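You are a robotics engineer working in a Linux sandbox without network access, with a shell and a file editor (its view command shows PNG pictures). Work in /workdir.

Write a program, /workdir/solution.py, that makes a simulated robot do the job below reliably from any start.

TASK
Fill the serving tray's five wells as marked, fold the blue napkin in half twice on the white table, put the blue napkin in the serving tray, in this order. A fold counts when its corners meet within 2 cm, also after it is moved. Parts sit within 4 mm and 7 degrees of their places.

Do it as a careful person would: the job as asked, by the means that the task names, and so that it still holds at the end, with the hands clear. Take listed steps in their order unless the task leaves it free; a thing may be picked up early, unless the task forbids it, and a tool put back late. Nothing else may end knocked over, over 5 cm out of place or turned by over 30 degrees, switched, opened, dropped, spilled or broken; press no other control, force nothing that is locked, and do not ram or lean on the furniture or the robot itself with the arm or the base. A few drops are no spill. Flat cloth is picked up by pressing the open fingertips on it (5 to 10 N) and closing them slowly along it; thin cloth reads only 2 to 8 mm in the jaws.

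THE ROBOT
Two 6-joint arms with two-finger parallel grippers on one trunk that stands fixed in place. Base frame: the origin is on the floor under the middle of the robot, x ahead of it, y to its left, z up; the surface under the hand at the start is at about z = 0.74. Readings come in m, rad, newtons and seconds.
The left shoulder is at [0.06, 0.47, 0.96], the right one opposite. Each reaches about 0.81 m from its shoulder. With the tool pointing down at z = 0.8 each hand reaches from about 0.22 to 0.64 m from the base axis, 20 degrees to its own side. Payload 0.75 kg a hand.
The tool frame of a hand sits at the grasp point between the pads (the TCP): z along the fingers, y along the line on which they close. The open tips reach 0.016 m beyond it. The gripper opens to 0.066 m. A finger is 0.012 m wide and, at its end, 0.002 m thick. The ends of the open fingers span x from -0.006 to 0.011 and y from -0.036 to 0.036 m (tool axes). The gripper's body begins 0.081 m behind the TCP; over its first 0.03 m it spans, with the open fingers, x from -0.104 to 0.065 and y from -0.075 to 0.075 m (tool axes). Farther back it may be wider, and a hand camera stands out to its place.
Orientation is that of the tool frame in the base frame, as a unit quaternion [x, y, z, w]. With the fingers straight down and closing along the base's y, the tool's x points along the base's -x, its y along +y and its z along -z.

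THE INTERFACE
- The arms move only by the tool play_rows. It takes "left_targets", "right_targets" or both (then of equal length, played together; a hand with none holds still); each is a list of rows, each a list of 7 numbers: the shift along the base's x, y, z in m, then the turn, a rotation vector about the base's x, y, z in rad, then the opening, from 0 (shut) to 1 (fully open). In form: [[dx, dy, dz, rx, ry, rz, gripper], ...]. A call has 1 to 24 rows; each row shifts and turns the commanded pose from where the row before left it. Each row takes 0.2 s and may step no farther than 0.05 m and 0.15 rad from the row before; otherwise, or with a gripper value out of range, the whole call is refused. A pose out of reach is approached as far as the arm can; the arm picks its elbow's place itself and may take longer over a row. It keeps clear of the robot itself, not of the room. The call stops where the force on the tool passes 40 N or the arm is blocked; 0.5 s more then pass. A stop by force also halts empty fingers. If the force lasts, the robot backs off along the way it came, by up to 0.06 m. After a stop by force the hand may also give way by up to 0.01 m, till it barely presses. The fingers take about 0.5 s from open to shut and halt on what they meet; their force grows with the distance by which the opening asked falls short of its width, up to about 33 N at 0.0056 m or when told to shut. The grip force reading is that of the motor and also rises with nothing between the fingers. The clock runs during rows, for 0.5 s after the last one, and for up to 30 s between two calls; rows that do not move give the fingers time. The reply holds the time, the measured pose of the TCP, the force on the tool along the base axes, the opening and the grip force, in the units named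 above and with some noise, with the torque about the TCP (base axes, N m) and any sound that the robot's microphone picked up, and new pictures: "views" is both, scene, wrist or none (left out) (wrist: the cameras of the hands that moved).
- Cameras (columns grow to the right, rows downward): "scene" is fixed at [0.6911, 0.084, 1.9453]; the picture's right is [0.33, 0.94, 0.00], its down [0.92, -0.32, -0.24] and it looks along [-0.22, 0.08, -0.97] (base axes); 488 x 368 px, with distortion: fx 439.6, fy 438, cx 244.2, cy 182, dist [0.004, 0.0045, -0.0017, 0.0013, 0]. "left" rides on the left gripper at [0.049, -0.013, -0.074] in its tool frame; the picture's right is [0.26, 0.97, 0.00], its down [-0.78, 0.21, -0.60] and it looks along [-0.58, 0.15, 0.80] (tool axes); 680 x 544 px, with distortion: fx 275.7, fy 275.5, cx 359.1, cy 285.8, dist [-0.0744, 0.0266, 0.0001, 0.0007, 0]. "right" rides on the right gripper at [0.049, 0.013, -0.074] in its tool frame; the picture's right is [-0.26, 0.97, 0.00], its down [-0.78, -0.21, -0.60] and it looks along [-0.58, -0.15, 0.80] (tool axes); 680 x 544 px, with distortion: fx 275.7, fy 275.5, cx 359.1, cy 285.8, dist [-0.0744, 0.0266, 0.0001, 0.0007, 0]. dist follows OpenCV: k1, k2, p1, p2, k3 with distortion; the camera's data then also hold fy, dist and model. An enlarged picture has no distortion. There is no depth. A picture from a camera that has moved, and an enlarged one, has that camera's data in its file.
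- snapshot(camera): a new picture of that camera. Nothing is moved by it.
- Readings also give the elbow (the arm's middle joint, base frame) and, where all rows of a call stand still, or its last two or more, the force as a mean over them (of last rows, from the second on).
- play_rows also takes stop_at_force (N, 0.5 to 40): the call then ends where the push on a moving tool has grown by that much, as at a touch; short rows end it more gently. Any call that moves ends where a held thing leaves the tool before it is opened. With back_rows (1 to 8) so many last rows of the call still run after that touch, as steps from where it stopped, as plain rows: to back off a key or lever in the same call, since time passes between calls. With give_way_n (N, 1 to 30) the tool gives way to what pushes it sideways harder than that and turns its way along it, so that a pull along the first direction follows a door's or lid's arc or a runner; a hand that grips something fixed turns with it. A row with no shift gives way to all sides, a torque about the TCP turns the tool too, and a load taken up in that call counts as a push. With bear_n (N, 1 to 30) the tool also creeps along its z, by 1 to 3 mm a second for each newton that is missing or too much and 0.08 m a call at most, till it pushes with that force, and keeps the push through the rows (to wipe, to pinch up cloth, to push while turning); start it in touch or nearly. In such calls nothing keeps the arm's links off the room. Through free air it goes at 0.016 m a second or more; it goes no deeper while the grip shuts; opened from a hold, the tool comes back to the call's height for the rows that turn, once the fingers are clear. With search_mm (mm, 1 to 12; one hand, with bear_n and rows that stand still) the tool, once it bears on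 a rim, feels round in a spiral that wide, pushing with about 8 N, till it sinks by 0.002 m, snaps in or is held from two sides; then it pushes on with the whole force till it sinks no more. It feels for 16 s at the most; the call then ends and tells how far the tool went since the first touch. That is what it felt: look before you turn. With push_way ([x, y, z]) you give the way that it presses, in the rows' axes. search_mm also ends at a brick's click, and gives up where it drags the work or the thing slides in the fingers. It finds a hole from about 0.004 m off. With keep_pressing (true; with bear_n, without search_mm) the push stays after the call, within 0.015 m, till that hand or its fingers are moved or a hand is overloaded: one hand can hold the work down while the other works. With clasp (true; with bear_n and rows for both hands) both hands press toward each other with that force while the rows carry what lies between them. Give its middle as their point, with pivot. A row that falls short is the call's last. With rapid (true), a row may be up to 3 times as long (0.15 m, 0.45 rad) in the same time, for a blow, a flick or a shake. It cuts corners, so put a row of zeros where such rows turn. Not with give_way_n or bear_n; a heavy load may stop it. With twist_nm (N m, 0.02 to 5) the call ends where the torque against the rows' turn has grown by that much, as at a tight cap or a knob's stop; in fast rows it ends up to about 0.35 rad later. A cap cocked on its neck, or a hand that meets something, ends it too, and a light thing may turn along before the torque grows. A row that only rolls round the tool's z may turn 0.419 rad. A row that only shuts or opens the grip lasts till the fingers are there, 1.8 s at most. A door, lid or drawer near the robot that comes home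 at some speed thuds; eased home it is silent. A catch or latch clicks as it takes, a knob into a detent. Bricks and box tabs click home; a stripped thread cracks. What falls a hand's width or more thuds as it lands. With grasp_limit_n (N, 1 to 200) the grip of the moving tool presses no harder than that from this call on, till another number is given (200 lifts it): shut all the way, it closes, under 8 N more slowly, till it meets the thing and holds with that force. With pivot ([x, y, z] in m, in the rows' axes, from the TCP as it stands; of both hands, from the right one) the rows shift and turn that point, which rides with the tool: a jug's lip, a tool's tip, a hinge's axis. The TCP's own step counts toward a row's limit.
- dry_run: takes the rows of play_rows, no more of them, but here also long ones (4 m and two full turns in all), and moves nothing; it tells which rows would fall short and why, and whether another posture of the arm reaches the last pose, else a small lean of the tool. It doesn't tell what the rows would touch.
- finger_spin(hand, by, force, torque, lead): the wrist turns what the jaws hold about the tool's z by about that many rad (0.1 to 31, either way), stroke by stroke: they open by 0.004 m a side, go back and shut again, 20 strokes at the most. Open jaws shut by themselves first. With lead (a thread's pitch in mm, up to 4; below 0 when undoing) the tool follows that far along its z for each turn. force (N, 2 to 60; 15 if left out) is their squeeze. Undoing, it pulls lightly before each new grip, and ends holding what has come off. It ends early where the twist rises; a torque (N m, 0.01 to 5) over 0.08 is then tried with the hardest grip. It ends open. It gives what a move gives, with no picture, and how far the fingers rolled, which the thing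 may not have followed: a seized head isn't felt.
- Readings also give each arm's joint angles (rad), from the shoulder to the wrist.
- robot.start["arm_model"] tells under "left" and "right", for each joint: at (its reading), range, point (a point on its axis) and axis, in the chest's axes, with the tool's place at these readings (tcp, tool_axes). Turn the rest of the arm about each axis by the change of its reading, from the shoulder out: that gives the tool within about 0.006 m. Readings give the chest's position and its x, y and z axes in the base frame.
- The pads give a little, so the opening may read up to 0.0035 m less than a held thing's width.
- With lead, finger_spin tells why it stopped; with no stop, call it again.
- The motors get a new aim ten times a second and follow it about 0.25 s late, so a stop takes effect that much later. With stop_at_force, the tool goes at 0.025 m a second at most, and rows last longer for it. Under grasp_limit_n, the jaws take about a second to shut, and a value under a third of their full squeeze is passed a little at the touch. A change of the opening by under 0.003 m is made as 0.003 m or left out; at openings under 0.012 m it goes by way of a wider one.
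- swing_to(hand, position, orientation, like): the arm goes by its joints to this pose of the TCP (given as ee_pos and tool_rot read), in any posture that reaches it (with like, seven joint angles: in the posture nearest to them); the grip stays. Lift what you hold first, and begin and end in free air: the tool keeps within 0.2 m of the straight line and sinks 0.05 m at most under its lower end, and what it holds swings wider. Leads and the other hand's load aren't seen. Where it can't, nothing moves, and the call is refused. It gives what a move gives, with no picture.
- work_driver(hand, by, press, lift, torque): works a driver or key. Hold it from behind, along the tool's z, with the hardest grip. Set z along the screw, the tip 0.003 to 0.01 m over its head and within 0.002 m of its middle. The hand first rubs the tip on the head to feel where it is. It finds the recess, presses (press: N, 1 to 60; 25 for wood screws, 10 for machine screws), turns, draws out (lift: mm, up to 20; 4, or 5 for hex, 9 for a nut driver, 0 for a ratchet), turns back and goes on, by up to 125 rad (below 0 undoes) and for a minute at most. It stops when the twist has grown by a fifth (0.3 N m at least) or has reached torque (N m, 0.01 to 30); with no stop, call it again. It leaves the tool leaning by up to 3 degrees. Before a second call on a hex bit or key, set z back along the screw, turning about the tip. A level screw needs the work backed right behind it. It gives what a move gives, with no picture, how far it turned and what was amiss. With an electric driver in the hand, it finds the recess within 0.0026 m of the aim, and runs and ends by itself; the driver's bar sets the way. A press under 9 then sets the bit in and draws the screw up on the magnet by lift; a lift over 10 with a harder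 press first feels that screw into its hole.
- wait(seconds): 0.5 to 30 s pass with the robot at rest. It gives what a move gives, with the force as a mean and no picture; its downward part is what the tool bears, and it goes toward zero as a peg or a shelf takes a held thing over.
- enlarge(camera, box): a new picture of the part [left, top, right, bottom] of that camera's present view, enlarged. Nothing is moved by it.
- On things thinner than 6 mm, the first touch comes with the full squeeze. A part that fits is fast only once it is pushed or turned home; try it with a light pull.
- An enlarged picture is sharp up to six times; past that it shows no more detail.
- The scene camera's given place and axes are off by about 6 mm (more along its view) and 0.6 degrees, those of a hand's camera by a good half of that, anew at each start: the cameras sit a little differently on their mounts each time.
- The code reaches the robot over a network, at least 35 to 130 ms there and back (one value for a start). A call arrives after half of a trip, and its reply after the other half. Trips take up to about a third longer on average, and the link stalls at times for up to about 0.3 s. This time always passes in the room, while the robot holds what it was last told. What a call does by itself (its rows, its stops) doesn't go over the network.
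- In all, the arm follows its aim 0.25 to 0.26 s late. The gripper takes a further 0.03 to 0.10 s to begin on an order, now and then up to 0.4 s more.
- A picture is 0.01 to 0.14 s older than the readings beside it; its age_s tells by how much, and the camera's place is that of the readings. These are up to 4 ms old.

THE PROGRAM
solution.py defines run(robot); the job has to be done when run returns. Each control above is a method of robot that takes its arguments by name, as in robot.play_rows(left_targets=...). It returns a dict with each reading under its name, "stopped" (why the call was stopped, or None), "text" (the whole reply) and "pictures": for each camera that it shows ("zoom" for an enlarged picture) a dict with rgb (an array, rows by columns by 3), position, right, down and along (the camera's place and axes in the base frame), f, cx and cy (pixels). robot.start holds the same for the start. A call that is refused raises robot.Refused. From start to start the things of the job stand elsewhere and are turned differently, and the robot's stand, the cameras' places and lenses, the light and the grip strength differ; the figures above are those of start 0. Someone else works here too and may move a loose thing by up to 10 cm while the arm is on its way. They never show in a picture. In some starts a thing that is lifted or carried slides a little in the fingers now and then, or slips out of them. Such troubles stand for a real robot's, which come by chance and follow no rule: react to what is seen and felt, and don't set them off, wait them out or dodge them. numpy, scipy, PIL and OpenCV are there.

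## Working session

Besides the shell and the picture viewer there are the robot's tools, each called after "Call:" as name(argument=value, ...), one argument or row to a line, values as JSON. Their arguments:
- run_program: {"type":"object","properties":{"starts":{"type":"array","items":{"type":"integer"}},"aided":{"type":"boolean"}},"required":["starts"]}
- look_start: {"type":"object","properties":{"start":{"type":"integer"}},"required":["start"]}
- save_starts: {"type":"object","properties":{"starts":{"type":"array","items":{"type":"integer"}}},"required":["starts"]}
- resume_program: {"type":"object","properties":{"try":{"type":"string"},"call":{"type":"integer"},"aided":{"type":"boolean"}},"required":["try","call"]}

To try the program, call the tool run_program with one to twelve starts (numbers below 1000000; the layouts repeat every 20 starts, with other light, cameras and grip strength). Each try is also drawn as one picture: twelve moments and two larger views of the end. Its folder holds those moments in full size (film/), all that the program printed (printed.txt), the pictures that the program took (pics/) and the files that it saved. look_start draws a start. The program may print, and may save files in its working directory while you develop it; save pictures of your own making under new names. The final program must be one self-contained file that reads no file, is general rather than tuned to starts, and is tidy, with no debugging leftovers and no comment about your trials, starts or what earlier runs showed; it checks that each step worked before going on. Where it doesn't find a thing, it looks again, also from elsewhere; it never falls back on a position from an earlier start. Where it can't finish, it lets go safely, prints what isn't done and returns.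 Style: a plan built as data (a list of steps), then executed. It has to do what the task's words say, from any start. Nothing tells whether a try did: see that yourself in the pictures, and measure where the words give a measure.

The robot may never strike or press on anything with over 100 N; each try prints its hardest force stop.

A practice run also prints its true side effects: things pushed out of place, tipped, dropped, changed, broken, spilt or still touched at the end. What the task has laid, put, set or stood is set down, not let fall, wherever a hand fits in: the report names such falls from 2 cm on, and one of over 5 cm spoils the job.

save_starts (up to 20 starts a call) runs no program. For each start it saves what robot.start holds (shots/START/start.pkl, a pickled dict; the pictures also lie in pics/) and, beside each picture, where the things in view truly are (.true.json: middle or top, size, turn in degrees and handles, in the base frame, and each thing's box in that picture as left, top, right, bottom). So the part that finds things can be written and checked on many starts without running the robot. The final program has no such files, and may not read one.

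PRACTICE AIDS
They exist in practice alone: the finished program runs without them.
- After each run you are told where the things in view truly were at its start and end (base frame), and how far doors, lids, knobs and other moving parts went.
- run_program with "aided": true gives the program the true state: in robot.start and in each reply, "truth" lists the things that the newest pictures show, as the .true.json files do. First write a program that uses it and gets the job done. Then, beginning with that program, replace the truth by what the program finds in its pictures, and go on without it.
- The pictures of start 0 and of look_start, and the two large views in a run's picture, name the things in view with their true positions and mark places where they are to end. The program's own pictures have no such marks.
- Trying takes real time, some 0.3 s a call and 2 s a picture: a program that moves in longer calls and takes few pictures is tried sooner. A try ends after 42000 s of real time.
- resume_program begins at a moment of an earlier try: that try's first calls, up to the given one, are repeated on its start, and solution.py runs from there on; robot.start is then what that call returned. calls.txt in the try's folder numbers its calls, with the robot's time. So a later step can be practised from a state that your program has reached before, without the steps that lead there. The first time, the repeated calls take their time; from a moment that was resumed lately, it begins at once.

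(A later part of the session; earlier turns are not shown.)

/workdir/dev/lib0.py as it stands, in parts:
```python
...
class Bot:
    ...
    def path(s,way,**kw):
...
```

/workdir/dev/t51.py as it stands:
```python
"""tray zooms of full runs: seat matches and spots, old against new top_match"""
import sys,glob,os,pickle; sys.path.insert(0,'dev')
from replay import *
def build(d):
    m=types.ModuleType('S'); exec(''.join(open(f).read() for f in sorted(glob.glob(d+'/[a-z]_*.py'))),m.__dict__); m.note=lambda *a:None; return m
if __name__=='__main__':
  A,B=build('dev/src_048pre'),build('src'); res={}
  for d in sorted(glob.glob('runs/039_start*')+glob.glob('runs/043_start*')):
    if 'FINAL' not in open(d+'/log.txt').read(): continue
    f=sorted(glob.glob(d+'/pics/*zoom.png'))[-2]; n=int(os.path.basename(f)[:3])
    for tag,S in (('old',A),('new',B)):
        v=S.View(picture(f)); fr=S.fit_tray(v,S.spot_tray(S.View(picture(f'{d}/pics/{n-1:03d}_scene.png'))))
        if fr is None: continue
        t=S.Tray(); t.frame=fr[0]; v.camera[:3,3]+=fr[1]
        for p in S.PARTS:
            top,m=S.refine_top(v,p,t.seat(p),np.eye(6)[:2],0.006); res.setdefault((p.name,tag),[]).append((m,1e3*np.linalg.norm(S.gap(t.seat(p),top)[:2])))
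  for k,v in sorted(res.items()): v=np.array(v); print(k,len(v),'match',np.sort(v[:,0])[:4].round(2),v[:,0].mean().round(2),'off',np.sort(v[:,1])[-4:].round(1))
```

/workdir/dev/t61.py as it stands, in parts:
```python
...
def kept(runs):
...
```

Call:
run_program(
  starts=[1,3,6,5,7,8,9,10,11,13,15,16],
  aided=true,
)

```text
start 1: the program ran to its end; ended at 331 s after 156 calls; force stops 0; side effects: none; picture: runs/051_start1/film.png
truly, at the start (base frame, m): serving tray middle [0.503, 0.396, 0.756], turned -98.0 degrees; juice glass middle [0.481, 0.313, 0.786], turned -98.0 degrees; green dip pot middle [0.393, 0.371, 0.769], turned -98.0 degrees; yellow butter pot middle [0.407, 0.47, 0.767], turned -98.0 degrees; white salt shaker middle [0.506, 0.492, 0.773], turned -98.0 degrees; black pepper shaker middle [0.494, 0.407, 0.773], turned -98.0 degrees; blue napkin middle [0.485, -0.081, 0.74], its own corners [[0.329, 0.131, 0.741], [0.28, -0.227, 0.741], [0.633, -0.286, 0.741], [0.685, 0.074, 0.741]], 100% lying open; white table top [0.52, 0.13, 0.74], turned -90.0 degrees; serving tray top [0.462, 0.402, 0.746], turned -98.0 degrees
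truly, at the end (base frame, m): serving tray middle [0.503, 0.396, 0.756], turned -98.0 degrees; juice glass middle [0.645, 0.49, 0.798], turned -101.0 degrees; green dip pot middle [0.394, 0.371, 0.769], turned -98.0 degrees; yellow butter pot middle [0.407, 0.47, 0.767], turned -98.0 degrees; white salt shaker middle [0.619, 0.305, 0.785], turned -92.0 degrees; black pepper shaker middle [0.613, 0.26, 0.785], turned 9.0 degrees; blue napkin middle [0.485, -0.081, 0.74], its own corners [[0.329, 0.131, 0.741], [0.28, -0.227, 0.741], [0.633, -0.286, 0.741], [0.685, 0.074, 0.741]], 100% lying open; white table top [0.52, 0.13, 0.74], turned -90.0 degrees; serving tray top [0.462, 0.402, 0.746], turned -98.0 degrees; yellow screw cap middle [0.28, -0.493, 0.757], turned 0.0 degrees; blue screw cap middle [0.28, -0.558, 0.757], turned 0.0 degrees; red screw cap middle [0.28, -0.428, 0.757], turned 0.0 degrees; white dripper middle [0.355, -0.501, 0.76], turned 0.0 degrees; white dripper middle [0.355, -0.453, 0.76], turned 0.0 degrees; white dripper middle [0.355, -0.549, 0.76], turned 0.0 degrees; green screw cap middle [0.28, -0.623, 0.757], turned 0.0 degrees
The pepper shaker has fallen over.
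The pepper shaker has fallen over.
The pepper shaker has fallen over.
The salt shaker has fallen over.

start 3: the program ran to its end; ended at 389 s after 142 calls; force stops 0; side effects: none; picture: runs/051_start3/film.png
truly, at the start (base frame, m): serving tray middle [0.558, 0.372, 0.756], turned -77.0 degrees; juice glass middle [0.567, 0.287, 0.786], turned -77.0 degrees; green dip pot middle [0.464, 0.31, 0.769], turned -77.0 degrees; yellow butter pot middle [0.442, 0.408, 0.767], turned -77.0 degrees; white salt shaker middle [0.527, 0.463, 0.773], turned -77.0 degrees; black pepper shaker middle [0.546, 0.38, 0.773], turned -77.0 degrees; blue napkin middle [0.495, -0.02, 0.74], its own corners [[0.311, 0.169, 0.741], [0.309, -0.194, 0.741], [0.67, -0.203, 0.741], [0.672, 0.161, 0.741]], 100% lying open; white table top [0.57, 0.13, 0.74], turned -90.0 degrees; serving tray top [0.517, 0.363, 0.746], turned -77.0 degrees
truly, at the end (base frame, m): serving tray middle [0.558, 0.372, 0.756], turned -77.0 degrees; juice glass middle [0.659, 0.51, 0.798], turned -52.0 degrees; green dip pot middle [0.673, 0.441, 0.781], turned 150.0 degrees; yellow butter pot middle [0.687, 0.381, 0.779], turned 43.0 degrees; white salt shaker middle [0.697, 0.329, 0.785], turned 120.0 degrees; black pepper shaker middle [0.582, 0.49, 0.771], turned -134.0 degrees; blue napkin middle [0.495, -0.02, 0.74], its own corners [[0.311, 0.169, 0.741], [0.309, -0.194, 0.741], [0.67, -0.203, 0.741], [0.672, 0.161, 0.741]], 100% lying open; white table top [0.57, 0.13, 0.74], turned -90.0 degrees; serving tray top [0.517, 0.363, 0.746], turned -77.0 degrees; yellow screw cap middle [0.33, -0.493, 0.757], turned 0.0 degrees; blue screw cap middle [0.33, -0.558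, 0.757], turned 0.0 degrees; red screw cap middle [0.33, -0.428, 0.757], turned 0.0 degrees; green screw cap middle [0.33, -0.623, 0.757], turned 0.0 degrees; white dripper middle [0.405, -0.501, 0.76], turned 0.0 degrees; white dripper middle [0.405, -0.453, 0.76], turned 0.0 degrees; white dripper middle [0.405, -0.549, 0.76], turned 0.0 degrees
The salt shaker has fallen over.
The pepper shaker has fallen over.
Trying again: an arm was stopped on its way (stopped in row 5 (left hand): the held thing left the tool; the commanded pose is now the measured one).
The pepper shaker has fallen over.
The pepper shaker has fallen over.
The pepper shaker has fallen over.
The pepper shaker has fallen over.

start 6: the program ran to its end; ended at 329 s after 129 calls; force stops 0; side effects: none; picture: runs/051_start6/film.png
truly, at the start (base frame, m): serving tray middle [0.495, 0.377, 0.756], turned -93.0 degrees; juice glass middle [0.481, 0.293, 0.786], turned -93.0 degrees; green dip pot middle [0.388, 0.342, 0.769], turned -93.0 degrees; yellow butter pot middle [0.392, 0.442, 0.767], turned -93.0 degrees; white salt shaker middle [0.489, 0.472, 0.773], turned -93.0 degrees; black pepper shaker middle [0.485, 0.387, 0.773], turned -93.0 degrees; blue napkin middle [0.468, 0.057, 0.741], its own corners [[0.271, 0.231, 0.741], [0.298, -0.131, 0.741], [0.656, -0.11, 0.741], [0.628, 0.22, 0.777]], 100% lying open; white table top [0.52, 0.18, 0.74], turned -90.0 degrees; serving tray top [0.453, 0.379, 0.746], turned -93.0 degrees; red screw cap middle [0.28, -0.378, 0.757], turned 0.0 degrees
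truly, at the end (base frame, m): serving tray middle [0.495, 0.377, 0.756], turned -93.0 degrees; juice glass middle [0.481, 0.293, 0.786], turned -93.0 degrees; green dip pot middle [0.388, 0.342, 0.769], turned -93.0 degrees; yellow butter pot middle [0.62, 0.351, 0.779], turned -13.0 degrees; white salt shaker middle [0.618, 0.299, 0.785], turned -29.0 degrees; black pepper shaker middle [0.615, 0.251, 0.785], turned -148.0 degrees; blue napkin middle [0.468, 0.057, 0.741], its own corners [[0.271, 0.231, 0.741], [0.298, -0.131, 0.741], [0.656, -0.11, 0.741], [0.628, 0.22, 0.777]], 100% lying open; white table top [0.52, 0.18, 0.74], turned -90.0 degrees; serving tray top [0.453, 0.379, 0.746], turned -93.0 degrees; blue screw cap middle [0.28, -0.508, 0.757], turned 0.0 degrees; yellow screw cap middle [0.28, -0.443, 0.757], turned 0.0 degrees; green screw cap middle [0.28, -0.573, 0.757], turned 0.0 degrees; white dripper middle [0.355, -0.499, 0.76], turned 0.0 degrees; white dripper middle [0.355, -0.451, 0.76], turned 0.0 degrees; red screw cap middle [0.28, -0.378, 0.757], turned 0.0 degrees; white dripper middle [0.355, -0.547, 0.76], turned 0.0 degrees
The salt shaker has fallen over.
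The pepper shaker has fallen over.
The butter pot has fallen over.

start 5: the program ran to its end; ended at 210 s after 86 calls; force stops 0; side effects: none; picture: runs/051_start5/film.png
truly, at the start (base frame, m): serving tray middle [0.476, 0.392, 0.756], turned 81.0 degrees; juice glass middle [0.499, 0.475, 0.786], turned 81.0 degrees; green dip pot middle [0.586, 0.416, 0.769], turned 81.0 degrees; yellow butter pot middle [0.57, 0.317, 0.767], turned 81.0 degrees; white salt shaker middle [0.471, 0.297, 0.773], turned 81.0 degrees; black pepper shaker middle [0.484, 0.381, 0.773], turned 81.0 degrees; blue napkin middle [0.479, -0.053, 0.74], its own corners [[0.296, 0.136, 0.741], [0.293, -0.227, 0.741], [0.653, -0.236, 0.741], [0.656, 0.127, 0.741]], 100% lying open; white table top [0.57, 0.13, 0.74], turned -90.0 degrees; serving tray top [0.517, 0.386, 0.746], turned 81.0 degrees
truly, at the end (base frame, m): serving tray middle [0.476, 0.392, 0.756], turned 81.0 degrees; juice glass middle [0.331, 0.302, 0.798], turned 45.0 degrees; green dip pot middle [0.343, 0.37, 0.781], turned 69.0 degrees; yellow butter pot middle [0.352, 0.432, 0.779], turned 69.0 degrees; white salt shaker middle [0.361, 0.484, 0.785], turned 118.0 degrees; black pepper shaker middle [0.441, 0.529, 0.771], turned 165.0 degrees; blue napkin middle [0.479, -0.053, 0.74], its own corners [[0.296, 0.136, 0.741], [0.293, -0.227, 0.741], [0.653, -0.236, 0.741], [0.656, 0.127, 0.741]], 100% lying open; white table top [0.57, 0.13, 0.74], turned -90.0 degrees; serving tray top [0.517, 0.386, 0.746], turned 81.0 degrees; yellow screw cap middle [0.33, -0.493, 0.757], turned 0.0 degrees; blue screw cap middle [0.33, -0.558, 0.757], turned 0.0 degrees; red screw cap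 middle [0.33, -0.428, 0.757], turned 0.0 degrees; green screw cap middle [0.33, -0.623, 0.757], turned 0.0 degrees; white dripper middle [0.405, -0.501, 0.76], turned 0.0 degrees; white dripper middle [0.405, -0.453, 0.76], turned 0.0 degrees; white dripper middle [0.405, -0.549, 0.76], turned 0.0 degrees
The pepper shaker has fallen over.
The pepper shaker has fallen over.
The pepper shaker has fallen over.
The pepper shaker has fallen over.
The pepper shaker has fallen over.

start 7: the program ran to its end; ended at 516 s after 220 calls; force stops 0; side effects: none; picture: runs/051_start7/film.png
truly, at the start (base frame, m): serving tray middle [0.461, 0.385, 0.756], turned 177.0 degrees; juice glass middle [0.377, 0.399, 0.786], turned 177.0 degrees; green dip pot middle [0.427, 0.492, 0.769], turned 177.0 degrees; yellow butter pot middle [0.526, 0.487, 0.767], turned 177.0 degrees; white salt shaker middle [0.557, 0.39, 0.773], turned 177.0 degrees; black pepper shaker middle [0.472, 0.394, 0.773], turned 177.0 degrees; blue napkin middle [0.481, -0.078, 0.74], its own corners [[0.306, 0.119, 0.741], [0.288, -0.244, 0.741], [0.647, -0.268, 0.741], [0.665, 0.094, 0.741]], 100% lying open; white table top [0.57, 0.13, 0.74], turned -90.0 degrees; serving tray top [0.463, 0.426, 0.746], turned 177.0 degrees
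truly, at the end (base frame, m): serving tray middle [0.466, 0.384, 0.756], turned 177.0 degrees; juice glass middle [0.572, 0.251, 0.798], turned 58.0 degrees; green dip pot middle [0.431, 0.491, 0.769], turned 177.0 degrees; yellow butter pot middle [0.53, 0.486, 0.767], turned 177.0 degrees; white salt shaker middle [0.385, 0.261, 0.785], turned 165.0 degrees; black pepper shaker middle [0.339, 0.262, 0.785], turned -116.0 degrees; blue napkin middle [0.481, -0.078, 0.74], its own corners [[0.306, 0.119, 0.741], [0.288, -0.244, 0.741], [0.647, -0.268, 0.741], [0.665, 0.094, 0.741]], 100% lying open; white table top [0.57, 0.13, 0.74], turned -90.0 degrees; serving tray top [0.468, 0.426, 0.746], turned 177.0 degrees; yellow screw cap middle [0.33, -0.493, 0.757], turned 0.0 degrees; blue screw cap middle [0.33, -0.558, 0.757], turned 0.0 degrees; red screw cap middle [0.33, -0.428, 0.757], turned 0.0 degrees; green screw cap middle [0.33, -0.623, 0.757], turned 0.0 degrees; white dripper middle [0.405, -0.501, 0.76], turned 0.0 degrees; white dripper middle [0.405, -0.453, 0.76], turned 0.0 degrees; white dripper middle [0.405, -0.549, 0.76], turned 0.0 degrees
The pepper shaker has fallen over.
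The pepper shaker has fallen over.
The salt shaker has fallen over.
The juice glass has fallen over.
Trying again: the juice glass is caught on the rim.

start 8: the program ran to its end; ended at 380 s after 184 calls; force stops 0; side effects: none; picture: runs/051_start8/film.png
truly, at the start (base frame, m): serving tray middle [0.453, 0.354, 0.756], turned -94.0 degrees; juice glass middle [0.437, 0.27, 0.786], turned -94.0 degrees; green dip pot middle [0.346, 0.321, 0.769], turned -94.0 degrees; yellow butter pot middle [0.352, 0.421, 0.767], turned -94.0 degrees; white salt shaker middle [0.449, 0.45, 0.773], turned -94.0 degrees; black pepper shaker middle [0.444, 0.365, 0.773], turned -94.0 degrees; blue napkin middle [0.424, -0.084, 0.74], its own corners [[0.265, 0.126, 0.741], [0.219, -0.234, 0.741], [0.575, -0.287, 0.741], [0.621, 0.074, 0.741]], 100% lying open; white table top [0.52, 0.08, 0.74], turned -90.0 degrees; serving tray top [0.412, 0.357, 0.746], turned -94.0 degrees
truly, at the end (base frame, m): serving tray middle [0.454, 0.354, 0.756], turned -94.0 degrees; juice glass middle [0.438, 0.27, 0.786], turned -94.0 degrees; green dip pot middle [0.584, 0.387, 0.781], turned 70.0 degrees; yellow butter pot middle [0.353, 0.42, 0.767], turned -94.0 degrees; white salt shaker middle [0.576, 0.272, 0.785], turned 18.0 degrees; black pepper shaker middle [0.574, 0.224, 0.785], turned 177.0 degrees; blue napkin middle [0.424, -0.084, 0.74], its own corners [[0.265, 0.126, 0.741], [0.219, -0.234, 0.741], [0.575, -0.287, 0.741], [0.621, 0.074, 0.741]], 100% lying open; white table top [0.52, 0.08, 0.74], turned -90.0 degrees; serving tray top [0.412, 0.356, 0.746], turned -94.0 degrees; red screw cap middle [0.28, -0.478, 0.757], turned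 0.0 degrees; yellow screw cap middle [0.28, -0.543, 0.757], turned 0.0 degrees; white dripper middle [0.355, -0.503, 0.76], turned 0.0 degrees; blue screw cap middle [0.28, -0.608, 0.757], turned 0.0 degrees; white dripper middle [0.355, -0.551, 0.76], turned 0.0 degrees; white dripper middle [0.355, -0.599, 0.76], turned 0.0 degrees; dripper stand middle [0.355, -0.575, 0.748], turned -90.0 degrees
The pepper shaker has fallen over.
The pepper shaker has fallen over.
The salt shaker has fallen over.
The salt shaker has fallen over.
Trying again: the salt shaker is caught on the rim.

start 9: the program ran to its end; ended at 259 s after 118 calls; force stops 0; side effects: none; picture: runs/051_start9/film.png
truly, at the start (base frame, m): serving tray middle [0.446, 0.347, 0.756], turned -91.0 degrees; juice glass middle [0.434, 0.262, 0.786], turned -91.0 degrees; green dip pot middle [0.34, 0.309, 0.769], turned -91.0 degrees; yellow butter pot middle [0.342, 0.409, 0.767], turned -91.0 degrees; white salt shaker middle [0.438, 0.442, 0.773], turned -91.0 degrees; black pepper shaker middle [0.436, 0.357, 0.773], turned -91.0 degrees; blue napkin middle [0.462, -0.107, 0.74], its own corners [[0.293, 0.095, 0.741], [0.264, -0.267, 0.741], [0.623, -0.302, 0.741], [0.651, 0.06, 0.741]], 100% lying open; white table top [0.52, 0.08, 0.74], turned -90.0 degrees; serving tray top [0.405, 0.348, 0.746], turned -91.0 degrees
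truly, at the end (base frame, m): serving tray middle [0.446, 0.347, 0.756], turned -91.0 degrees; juice glass middle [0.434, 0.262, 0.786], turned -91.0 degrees; green dip pot middle [0.574, 0.387, 0.781], turned -30.0 degrees; yellow butter pot middle [0.575, 0.324, 0.779], turned -91.0 degrees; white salt shaker middle [0.572, 0.271, 0.785], turned -57.0 degrees; black pepper shaker middle [0.572, 0.223, 0.785], turned -114.0 degrees; blue napkin middle [0.462, -0.107, 0.74], its own corners [[0.293, 0.095, 0.741], [0.264, -0.267, 0.741], [0.623, -0.302, 0.741], [0.651, 0.06, 0.741]], 100% lying open; white table top [0.52, 0.08, 0.74], turned -90.0 degrees; serving tray top [0.405, 0.348, 0.746], turned -91.0 degrees; red screw cap middle [0.28, -0.478, 0.757], turned 0.0 degrees; yellow screw cap middle [0.28, -0.543, 0.757], turned 0.0 degrees; blue screw cap middle [0.28, -0.608, 0.757], turned 0.0 degrees; white dripper middle [0.355, -0.503, 0.76], turned 0.0 degrees; white dripper middle [0.355, -0.551, 0.76], turned 0.0 degrees; white dripper middle [0.355, -0.599, 0.76], turned 0.0 degrees; dripper stand middle [0.355, -0.575, 0.748], turned -90.0 degrees
The salt shaker has fallen over.
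The salt shaker has fallen over.
The salt shaker has fallen over.
The salt shaker has fallen over.

start 10: the program ran to its end; ended at 391 s after 179 calls; force stops 0; side effects: none; picture: runs/051_start10/film.png
truly, at the start (base frame, m): serving tray middle [0.608, 0.373, 0.756], turned -12.0 degrees; juice glass middle [0.69, 0.347, 0.786], turned -12.0 degrees; green dip pot middle [0.627, 0.263, 0.769], turned -12.0 degrees; yellow butter pot middle [0.529, 0.283, 0.767], turned -12.0 degrees; white salt shaker middle [0.513, 0.383, 0.773], turned -12.0 degrees; black pepper shaker middle [0.597, 0.366, 0.773], turned -12.0 degrees; blue napkin middle [0.506, -0.069, 0.74], its own corners [[0.336, 0.132, 0.741], [0.309, -0.229, 0.741], [0.667, -0.263, 0.741], [0.695, 0.099, 0.741]], 100% lying open; white table top [0.57, 0.13, 0.74], turned -90.0 degrees; serving tray top [0.6, 0.333, 0.746], turned -12.0 degrees
truly, at the end (base frame, m): serving tray middle [0.608, 0.374, 0.756], turned -11.0 degrees; juice glass middle [0.525, 0.522, 0.798], turned -86.0 degrees; green dip pot middle [0.626, 0.263, 0.769], turned -11.0 degrees; yellow butter pot middle [0.528, 0.283, 0.767], turned -11.0 degrees; white salt shaker middle [0.705, 0.483, 0.785], turned 36.0 degrees; black pepper shaker middle [0.751, 0.476, 0.785], turned 41.0 degrees; blue napkin middle [0.506, -0.069, 0.74], its own corners [[0.336, 0.132, 0.741], [0.309, -0.229, 0.741], [0.667, -0.263, 0.741], [0.695, 0.099, 0.741]], 100% lying open; white table top [0.57, 0.13, 0.74], turned -90.0 degrees; serving tray top [0.6, 0.333, 0.746], turned -11.0 degrees; yellow screw cap middle [0.33, -0.493, 0.757], turned 0.0 degrees; blue screw cap middle [0.33, -0.558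, 0.757], turned 0.0 degrees; red screw cap middle [0.33, -0.428, 0.757], turned 0.0 degrees; green screw cap middle [0.33, -0.623, 0.757], turned 0.0 degrees; white dripper middle [0.405, -0.501, 0.76], turned 0.0 degrees; white dripper middle [0.405, -0.549, 0.76], turned 0.0 degrees; dripper stand middle [0.405, -0.525, 0.748], turned -90.0 degrees
The pepper shaker has fallen over.
The pepper shaker has fallen over.
Trying again: the pepper shaker or the tray has moved.
The salt shaker has fallen over.
The salt shaker has fallen over.
The juice glass has fallen over.

start 11: the program ran to its end; ended at 458 s after 157 calls; force stops 0; side effects: none; picture: runs/051_start11/film.png
truly, at the start (base frame, m): serving tray middle [0.527, 0.384, 0.756], turned 85.0 degrees; juice glass middle [0.544, 0.468, 0.786], turned 85.0 degrees; green dip pot middle [0.635, 0.415, 0.769], turned 85.0 degrees; yellow butter pot middle [0.627, 0.316, 0.767], turned 85.0 degrees; white salt shaker middle [0.529, 0.289, 0.773], turned 85.0 degrees; black pepper shaker middle [0.536, 0.373, 0.773], turned 85.0 degrees; blue napkin middle [0.467, -0.003, 0.74], its own corners [[0.259, 0.158, 0.741], [0.308, -0.202, 0.741], [0.665, -0.159, 0.741], [0.616, 0.201, 0.741]], 100% lying open; white table top [0.52, 0.18, 0.74], turned -90.0 degrees; serving tray top [0.569, 0.381, 0.746], turned 85.0 degrees
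truly, at the end (base frame, m): serving tray middle [0.527, 0.384, 0.756], turned 85.0 degrees; juice glass middle [0.544, 0.468, 0.786], turned 85.0 degrees; green dip pot middle [0.396, 0.352, 0.781], turned 162.0 degrees; yellow butter pot middle [0.627, 0.316, 0.767], turned 85.0 degrees; white salt shaker middle [0.405, 0.469, 0.785], turned -1.0 degrees; black pepper shaker middle [0.408, 0.515, 0.785], turned 63.0 degrees; blue napkin middle [0.467, -0.003, 0.74], its own corners [[0.259, 0.158, 0.741], [0.308, -0.202, 0.741], [0.665, -0.159, 0.741], [0.616, 0.201, 0.741]], 100% lying open; white table top [0.52, 0.18, 0.74], turned -90.0 degrees; serving tray top [0.569, 0.381, 0.746], turned 85.0 degrees; blue screw cap middle [0.28, -0.508, 0.757], turned 0.0 degrees; green screw cap middle [0.28, -0.573, 0.757], turned 0.0 degrees; yellow screw cap middle [0.28, -0.443, 0.757], turned 0.0 degrees; white dripper middle [0.355, -0.499, 0.76], turned 0.0 degrees; white dripper middle [0.355, -0.547, 0.76], turned 0.0 degrees; white dripper middle [0.355, -0.451, 0.76], turned 0.0 degrees; red screw cap middle [0.28, -0.378, 0.757], turned 0.0 degrees
The pepper shaker has fallen over.
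solution.py:1581: RuntimeWarning: invalid value encountered in arccos
  note("pick lean", np.degrees(np.arccos(-pick[2, 2])).round(), ints(pick[:3, 3]), np.degrees(arm.angles_for(pick)[3:]).round(), "place lean", np.degrees(np.arccos(-place[2, 2])).round(), ints(place[:3, 3]), np.degrees(arm.angles_for(place)[3:]).round(), "width", width, "RELAY" * int(lies(place @ held)))
The pepper shaker has fallen over.
The dip pot has fallen over.
The salt shaker has fallen over.
Trying again: the salt shaker or the tray has moved.

start 13: the program ran to its end; ended at 359 s after 166 calls; force stops 0; side effects: none; picture: runs/051_start13/film.png
truly, at the start (base frame, m): serving tray middle [0.611, 0.399, 0.756], turned 2.0 degrees; juice glass middle [0.696, 0.392, 0.786], turned 2.0 degrees; green dip pot middle [0.655, 0.296, 0.769], turned 2.0 degrees; yellow butter pot middle [0.555, 0.292, 0.767], turned 2.0 degrees; white salt shaker middle [0.516, 0.385, 0.773], turned 2.0 degrees; black pepper shaker middle [0.601, 0.388, 0.773], turned 2.0 degrees; blue napkin middle [0.434, -0.015, 0.74], its own corners [[0.254, 0.178, 0.741], [0.245, -0.185, 0.741], [0.605, -0.201, 0.741], [0.614, 0.162, 0.741]], 100% lying open; white table top [0.52, 0.18, 0.74], turned -90.0 degrees; serving tray top [0.612, 0.357, 0.746], turned 2.0 degrees
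truly, at the end (base frame, m): serving tray middle [0.609, 0.398, 0.756], turned 3.0 degrees; juice glass middle [0.49, 0.522, 0.798], turned 109.0 degrees; green dip pot middle [0.654, 0.295, 0.769], turned 3.0 degrees; yellow butter pot middle [0.554, 0.291, 0.767], turned 3.0 degrees; white salt shaker middle [0.675, 0.531, 0.785], turned 137.0 degrees; black pepper shaker middle [0.723, 0.532, 0.785], turned -157.0 degrees; blue napkin middle [0.434, -0.015, 0.74], its own corners [[0.254, 0.178, 0.741], [0.245, -0.185, 0.741], [0.605, -0.201, 0.741], [0.614, 0.162, 0.741]], 100% lying open; white table top [0.52, 0.18, 0.74], turned -90.0 degrees; serving tray top [0.611, 0.357, 0.746], turned 3.0 degrees; blue screw cap middle [0.28, -0.508, 0.757], turned 0.0 degrees; yellow screw cap middle [0.28, -0.443, 0.757], turned 0.0 degrees; green screw cap middle [0.28, -0.573, 0.757], turned 0.0 degrees; white dripper middle [0.355, -0.499, 0.76], turned 0.0 degrees; white dripper middle [0.355, -0.547, 0.76], turned 0.0 degrees; white dripper middle [0.355, -0.451, 0.76], turned 0.0 degrees; red screw cap middle [0.28, -0.378, 0.757], turned 0.0 degrees
The pepper shaker has fallen over.
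The pepper shaker has fallen over.
Trying again: the pepper shaker or the tray has moved.
The salt shaker has fallen over.
The juice glass has fallen over.

start 15: the program ran to its end; ended at 308 s after 128 calls; force stops 0; side effects: none; picture: runs/051_start15/film.png
truly, at the start (base frame, m): serving tray middle [0.538, 0.354, 0.756], turned 87.0 degrees; juice glass middle [0.553, 0.438, 0.786], turned 87.0 degrees; green dip pot middle [0.645, 0.388, 0.769], turned 87.0 degrees; yellow butter pot middle [0.639, 0.288, 0.767], turned 87.0 degrees; white salt shaker middle [0.543, 0.258, 0.773], turned 87.0 degrees; black pepper shaker middle [0.547, 0.343, 0.773], turned 87.0 degrees; blue napkin middle [0.495, -0.02, 0.74], its own corners [[0.311, 0.169, 0.741], [0.309, -0.194, 0.741], [0.67, -0.203, 0.741], [0.672, 0.161, 0.741]], 100% lying open; white table top [0.57, 0.13, 0.74], turned -90.0 degrees; serving tray top [0.579, 0.351, 0.746], turned 87.0 degrees
truly, at the end (base frame, m): serving tray middle [0.538, 0.354, 0.756], turned 87.0 degrees; juice glass middle [0.553, 0.438, 0.786], turned 87.0 degrees; green dip pot middle [0.645, 0.388, 0.769], turned 87.0 degrees; yellow butter pot middle [0.411, 0.38, 0.779], turned 51.0 degrees; white salt shaker middle [0.413, 0.433, 0.785], turned -93.0 degrees; black pepper shaker middle [0.415, 0.481, 0.785], turned -36.0 degrees; blue napkin middle [0.495, -0.02, 0.74], its own corners [[0.311, 0.169, 0.741], [0.309, -0.194, 0.741], [0.67, -0.203, 0.741], [0.672, 0.161, 0.741]], 100% lying open; white table top [0.57, 0.13, 0.74], turned -90.0 degrees; serving tray top [0.579, 0.351, 0.746], turned 87.0 degrees; yellow screw cap middle [0.33, -0.493, 0.757], turned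 0.0 degrees; blue screw cap middle [0.33, -0.558, 0.757], turned 0.0 degrees; red screw cap middle [0.33, -0.428, 0.757], turned 0.0 degrees; green screw cap middle [0.33, -0.623, 0.757], turned 0.0 degrees; white dripper middle [0.405, -0.501, 0.76], turned 0.0 degrees; white dripper middle [0.405, -0.549, 0.76], turned 0.0 degrees; white dripper middle [0.405, -0.453, 0.76], turned 0.0 degrees
The salt shaker has fallen over.
The pepper shaker has fallen over.
The butter pot has fallen over.

start 16: the program ran to its end; ended at 426 s after 189 calls; force stops 0; side effects: none; picture: runs/051_start16/film.png
truly, at the start (base frame, m): serving tray middle [0.528, 0.376, 0.756], turned -81.0 degrees; juice glass middle [0.53, 0.291, 0.786], turned -81.0 degrees; green dip pot middle [0.43, 0.321, 0.769], turned -81.0 degrees; yellow butter pot middle [0.415, 0.42, 0.767], turned -81.0 degrees; white salt shaker middle [0.504, 0.469, 0.773], turned -81.0 degrees; black pepper shaker middle [0.516, 0.385, 0.773], turned -81.0 degrees; blue napkin middle [0.451, -0.076, 0.74], its own corners [[0.287, 0.13, 0.741], [0.25, -0.231, 0.741], [0.607, -0.275, 0.741], [0.644, 0.086, 0.741]], 100% lying open; white table top [0.52, 0.13, 0.74], turned -90.0 degrees; serving tray top [0.487, 0.37, 0.746], turned -81.0 degrees
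truly, at the end (base frame, m): serving tray middle [0.528, 0.376, 0.756], turned -81.0 degrees; juice glass middle [0.638, 0.507, 0.798], turned -57.0 degrees; green dip pot middle [0.647, 0.439, 0.781], turned -179.0 degrees; yellow butter pot middle [0.658, 0.376, 0.779], turned 51.0 degrees; white salt shaker middle [0.579, 0.415, 0.76], turned 20.0 degrees; black pepper shaker middle [0.672, 0.277, 0.785], turned -71.0 degrees; blue napkin middle [0.451, -0.076, 0.74], its own corners [[0.287, 0.13, 0.741], [0.25, -0.231, 0.741], [0.607, -0.275, 0.741], [0.644, 0.086, 0.741]], 100% lying open; white table top [0.52, 0.13, 0.74], turned -90.0 degrees; serving tray top [0.487, 0.37, 0.746], turned -81.0 degrees; yellow screw cap middle [0.28, -0.493, 0.757], turned 0.0 degrees; blue screw cap middle [0.28, -0.558, 0.757], turned 0.0 degrees; red screw cap middle [0.28, -0.428, 0.757], turned 0.0 degrees; white dripper middle [0.355, -0.501, 0.76], turned 0.0 degrees; white dripper middle [0.355, -0.453, 0.76], turned 0.0 degrees; white dripper middle [0.355, -0.549, 0.76], turned 0.0 degrees; green screw cap middle [0.28, -0.623, 0.757], turned 0.0 degrees
The pepper shaker has fallen over.
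Trying again: the pepper shaker is caught on the rim.
Trying again: the pepper shaker or the tray has moved.
The salt shaker has fallen over.
The salt shaker has fallen over.
The salt shaker has fallen over.
Trying again: the butter pot is caught on the rim.
The salt shaker has fallen over.
```

```bash
cd /workdir && for s in 3 5 16 9; do echo "== $s"; grep -E "STEP|KNOCKED|RESULT|TROUBLE|pick lean|lying sighted|NOT SEATED|at pick|righting" runs/051_start$s/log.txt | cut -c1-210; done
```

```text
== 3
STEP salt shaker 5
KNOCKED salt shaker 17 ([0.485, 0.432, 0.76], 90) ([478, 421, 759], True)
    righting [np.float64(2.14), np.float64(2.2), np.float64(2.11), np.float64(2.12), np.float64(2.14), np.float64(2.11)]
    pick lean 32.0 [482, 431, 766] [  29.   68. -137.] place lean 49.0 [511, 446, 786] [89. 42. 41.] width 0.026 
    lying sighted 0.68 [-0.4  2.2  0.  -0.   0.  -3. ]
    at pick [1, 0, 0]
RESULT salt shaker ([0.697, 0.329, 0.785], 0)
STEP pepper shaker 47
KNOCKED pepper shaker 60 ([0.527, 0.429, 0.76], 90) ([526, 422, 759], True)
    righting [np.float64(1.79), np.float64(2.17), np.float64(1.8), np.float64(2.07), np.float64(1.82), np.float64(2.23)]
    pick lean 26.0 [517, 436, 763] [43. 34. 84.] place lean 55.0 [551, 457, 791] [-54.  78. 130.] width 0.026 
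    lying sighted 0.73 [ -3.7  -2.5   0.    0.    0.  -87. ]
    at pick [2, 1, 3]
    NOT SEATED an arm was stopped on its way (stopped in row 5 (left hand): the held thing left the tool; the commanded pose is now the measured one)
    righting [np.float64(3.33), np.float64(3.35), np.float64(3.49), np.float64(3.59)]
    pick lean 10.0 [589, 490, 788] [10. 67. 15.] place lean 29.0 [556, 454, 792] [-5. 13.  7.] width 0.026 
    lying sighted 0.71 [  -1.     2.8  -38.6 -469.1  654.4   68.1]
    righting [np.float64(3.04), np.float64(3.23), np.float64(3.15)]
    pick lean 10.0 [589, 489, 788] [10. 67. 14.] place lean 29.0 [556, 454, 792] [-5. 13.  7.] width 0.026 
    lying sighted 0.71 [  -0.3    3.9  -38.6 -462.9  659.    90.8]
    righting [np.float64(3.07), np.float64(3.28), np.float64(3.17)]
    pick lean 10.0 [589, 489, 788] [10. 68. 13.] place lean 29.0 [556, 454, 792] [-5. 13.  7.] width 0.026 
    lying sighted 0.71 [  -0.3    3.5  -38.6 -457.5  662.7   83.7]
    righting [np.float64(3.08), np.float64(3.23), np.float64(3.23), np.float64(3.18)]
    pick lean 10.0 [589, 489, 788] [10. 67. 14.] place lean 29.0 [556, 454, 792] [-5. 13.  7.] width 0.026 
    lying sighted 0.72 [   0.5    3.8  -38.6 -466.9  656.    79.4]
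TROUBLE the pepper shaker has fallen over where the hand cannot take it ([0.582, 0.49, 0.771], 58)
STEP butter pot 142
== 5
STEP pepper shaker 5
KNOCKED pepper shaker 17 ([0.441, 0.529, 0.771], 56) ([449, 545, 773], True)
TROUBLE the pepper shaker has fallen over where the hand cannot take it ([0.441, 0.529, 0.771], 57)
STEP dip pot 86
STEP salt shaker 86
== 16
STEP pepper shaker 5
KNOCKED pepper shaker 17 ([0.475, 0.367, 0.76], 90) ([475, 377, 759], True)
    righting [np.float64(2.74), np.float64(3.31), np.float64(3.85), np.float64(3.56)]
    pick lean 32.0 [490, 385, 762] [17. 85. 27.] place lean 49.0 [550, 386, 792] [ 139.   23. -155.] width 0.026 
    lying sighted 0.71 [-2.1 -0.1  0.  -0.   0.  16.5]
    at pick [-1, 0, -1]
    NOT SEATED the pepper shaker is caught on the rim
    NOT SEATED the pepper shaker or the tray has moved
RESULT pepper shaker ([0.672, 0.277, 0.785], 0)
STEP salt shaker 92
KNOCKED salt shaker 104 ([0.579, 0.415, 0.76], 90) ([579, 425, 759], True)
    NOT SEATED the butter pot is caught on the rim
TROUBLE the salt shaker has fallen over where the hand cannot take it ([0.579, 0.415, 0.76], 90)
STEP juice glass 189
== 9
STEP salt shaker 5
KNOCKED salt shaker 17 ([0.365, 0.475, 0.77], 61) ([366, 474, 771], True)
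    righting [np.float64(4.2), np.float64(4.21), np.float64(5.29), np.float64(5.27)]
    pick lean 19.0 [363, 488, 781] [44. 26. 41.] place lean 34.0 [431, 441, 792] [-55.  42. 127.] width 0.026 
    lying sighted 0.8 [ -1.4   1.2  -2.9 -67.9 -16.8  12. ]
    righting [np.float64(4.23), np.float64(4.26), np.float64(5.39), np.float64(5.34)]
    pick lean 19.0 [363, 488, 781] [44. 26. 42.] place lean 34.0 [348, 444, 792] [-35.  56. 147.] width 0.026 
    lying sighted 0.81 [ -0.8   1.1  -2.9 -68.1 -16.3  -9. ]
    righting [np.float64(4.19), np.float64(4.22), np.float64(5.32), np.float64(5.27)]
    pick lean 19.0 [363, 488, 781] [44. 26. 41.] place lean 34.0 [388, 443, 792] [-35.  59. 143.] width 0.026 
    lying sighted 0.8 [ -1.4   1.   -2.9 -68.  -16.7   7.5]
    righting [np.float64(4.19), np.float64(4.18), np.float64(5.26), np.float64(5.26)]
    pick lean 19.0 [363, 481, 783] [  44.   25. -137.] place lean 34.0 [349, 438, 788] [-35.  56. -32.] width 0.026 
    lying sighted 0.8 [  0.2   1.3  -1.4 -34.1  -7.9 -25.5]
    at pick [-1, 1, 0]
RESULT salt shaker ([0.572, 0.271, 0.785], 0)
STEP pepper shaker 118
STEP butter pot 118
```

```bash
cd /workdir && cat dev/t63.py dev/mont.py dev/t54.py; for s in 3 5 16; do ls runs/051_start$s/pics/*.png | tail -14 | xargs -n1 basename | tr '\n' ' '; echo; done; grep -E "ends|spotted" runs/051_start5/log.txt | tail -12 | cut -c1-220;  grep -E "ends|spotted" runs/051_start3/log.txt | tail -8 | cut -c1-220
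```

```text
import sys,time,re; sys.path.insert(0,'/workdir/dev')
from t51 import *
S=build('/workdir/src'); np.set_printoptions(precision=1,suppress=True); Z=pickle.load(open('dev/zooms.pkl','rb'))
for key in sys.argv[1:]:
    z=next(z for z in Z if key.replace('_','_start').replace('/','/pics/') in z['f']); v=S.View(picture(z['f'])); v.camera[:3,3]+=z['shift']; t=S.Tray(); t.frame=z['frame']
    name=max(z['truth'],key=lambda n:z['truth'][n][1]); p=next(p for p in S.PARTS if p.name==name); print(key,name,z['truth'][name],z['off'])
    others={q:S.pose(np.array(z['truth'][q.name][0])-[*z['off'],-q.height/2]) for q in S.PARTS if q!=p}
    S.note=print; S.spot_part(v,p,t.frame,others,[])
import sys,cv2,numpy as np
cols,w=int(sys.argv[1]),int(sys.argv[2]); T=[]
for f in sys.argv[3:]:
    r,n=f.split('/'); im=cv2.imread(f'/workdir/runs/{r.replace("_","_start")}/pics/{n if "_" in n else n+"_zoom"}.png'); im=cv2.resize(im,(w,int(w*im.shape[0]/im.shape[1])),interpolation=cv2.INTER_AREA)
    t=np.zeros((w,w,3),np.uint8); t[:min(w,im.shape[0])]=im[:w]; cv2.putText(t,f,(4,14),0,0.5,(0,0,255),1); T.append(t)
T+=[0*T[0]]*(-len(T)%cols); cv2.imwrite('/workdir/dev/t.png',np.vstack([np.hstack(T[i:i+cols]) for i in range(0,len(T),cols)]))
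"""offline: righting plans for random lying parts"""
import sys,time; sys.path.insert(0,'/workdir/dev')
from t51 import *
S=build('/workdir/src'); rng=np.random.default_rng(0); rows=[]
for n in (0,3,4,7,10,18):
    r=Recorded('043',{0:60,3:63,4:64,7:67,10:70,18:74}[n]); body,tray=S.Body(r),S.Tray(); 
    v=S.View(picture(r.d+'/pics/003_zoom.png')); tray.frame=S.fit_tray(v,S.spot_tray(S.View(picture(r.d+'/pics/002_scene.png'))))[0]
    home={p:S.inverse(tray.frame)@t for p,t in S.spot_parts(v,S.PARTS,tray.frame,0.17,{}).items()}
    for k in range(int(sys.argv[1])):
        i=rng.choice([0,1,2,2,3,3,4]); p=S.PARTS[i]; tray.tops={q:(S.inverse(tray.frame)@tray.seat(q) if j<i else home[q]) for j,q in enumerate(S.PARTS)}
        while True:
            top=S.lying(p,S.apply(tray.frame,S.BAY_MIDDLE+rng.uniform(-1,1,3)*[.13,.1,0]),rng.uniform(0,6.28))
            pts=S.apply(top,np.concatenate([p.radius*S.ring(12)-S.UP*d for d in (0,p.height/2,p.height)])); pts[:,2]=.755
            if tray.clearance(pts,p)>0.0005: break
        tray.put(p,top); t0=time.time(); out=[]
        for stage in range(3):
            try: pick,held,width,place=S.choose_righting(body.left,tray,p)
            except S.Trouble: out.append('NONE'); break
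            out.append(('lay' if S.lies(place@held) else 'stand','ends'*(width==p.height),int(np.degrees(np.arccos(-pick[2,2]))),int(np.degrees(np.arccos(-place[2,2]))),np.degrees(body.left.angles_for(place)-body.left.angles_for(pick))[3:].astype(int).tolist()))
            if out[-1][0]=='stand': break
            tray.put(p,place@held)
        print(n,p.name,(1e3*top[:2,3]).astype(int),int(np.degrees(S.heading(top[:3,2]))),round(1e3*tray.clearance(pts,p)),out,round(time.time()-t0,1),flush=True)
151_left.png 153_left.png 154_left.png 156_left.png 157_left.png 158_left.png 159_left.png 161_left.png 164_left.png 166_scene.png 167_zoom.png 168_left.png 169_left.png 170_left.png 
087_left.png 089_left.png 090_left.png 092_left.png 094_left.png 095_left.png 096_left.png 098_left.png 099_left.png 102_left.png 105_scene.png 106_zoom.png 107_left.png 108_left.png 
202_left.png 203_left.png 205_left.png 207_left.png 208_left.png 209_left.png 210_left.png 211_left.png 212_left.png 215_left.png 217_scene.png 218_zoom.png 219_left.png 220_left.png 
    spotted pepper shaker spot_standing False 0.35 [390.8 307.6 799.5]
    ends [(1.35, 0.7, 100, 50), (-0.41, 0.45, -77, 90)]
    ends [(1.48, 0.7, 100, 56), (-0.43, 0.45, -77, 90)]
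    spotted pepper shaker spot_lying False 0.62 [446.4 564.4 790.4]
    spotted pepper shaker spot_standing True 0.32 [456.3 518.2 799.5]
    ends [(1.5, 0.69, 100, 56), (-0.46, 0.45, -77, 90)]
    ends [(1.48, 0.7, 100, 50), (-0.38, 0.45, -77, 90)]
    spotted pepper shaker spot_lying True 0.62 [446.3 564.8 790.4]
    spotted pepper shaker spot_standing False 0.34 [390.8 307.6 799.5]
    ends [(1.48, 0.7, 100, 50), (-0.37, 0.44, -77, 90)]
    ends [(1.49, 0.7, 100, 50), (-0.39, 0.44, -77, 90)]
    spotted pepper shaker spot_lying False 0.62 [446.2 565.  790.4]
    ends [(0.96, 0.51, 39, 90), (0.93, 0.41, -139, 90)]
    ends [(0.95, 0.51, 40, 90), (0.85, 0.41, -139, 90)]
    spotted pepper shaker spot_lying True 0.43 [594. 497. 759.]
    spotted pepper shaker spot_standing False 0.38 [618.6 475.6 825.5]
    ends [(1.22, 0.55, 33, 44), (0.35, 0.31, -160, 90)]
    ends [(1.44, 0.53, 31, 46), (0.44, 0.3, -174, 90)]
    spotted pepper shaker spot_lying False 0.47 [595.  492.9 793.6]
    ends [(1.31, 0.72, 38, 90), (-0.23, 0.5, -142, 90)]
```

```bash
cd /workdir && cat > dev/t66.py <<'E'
import sys; sys.path.insert(0,'/workdir/dev')
from t61 import *
S=build('/workdir/src'); T=[]
K=[k for k in kept(['051']) if k['truth']['tilt']<80]
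for k in K: print(k['tag'],k['part'],k['truth']['tilt'],k['f'][-12:],k['zoom'][-12:])
E
OMP_NUM_THREADS=1 python3 dev/t66.py; python3 dev/mont.py 3 520 051_3/167 051_5/106 051_16/218
```

```text
051_1/19 pepper shaker 61 025_left.png 021_zoom.png
051_1/20 pepper shaker 61 027_left.png 021_zoom.png
051_3/87 pepper shaker 58 108_left.png 104_zoom.png
051_3/108 pepper shaker 58 132_left.png 128_zoom.png
051_3/125 pepper shaker 58 151_left.png 148_zoom.png
051_3/142 pepper shaker 58 170_left.png 167_zoom.png
051_9/18 salt shaker 61 023_left.png 019_zoom.png
051_9/43 salt shaker 61 056_left.png 052_zoom.png
051_9/66 salt shaker 61 086_left.png 082_zoom.png
051_9/83 salt shaker 61 106_left.png 103_zoom.png
```

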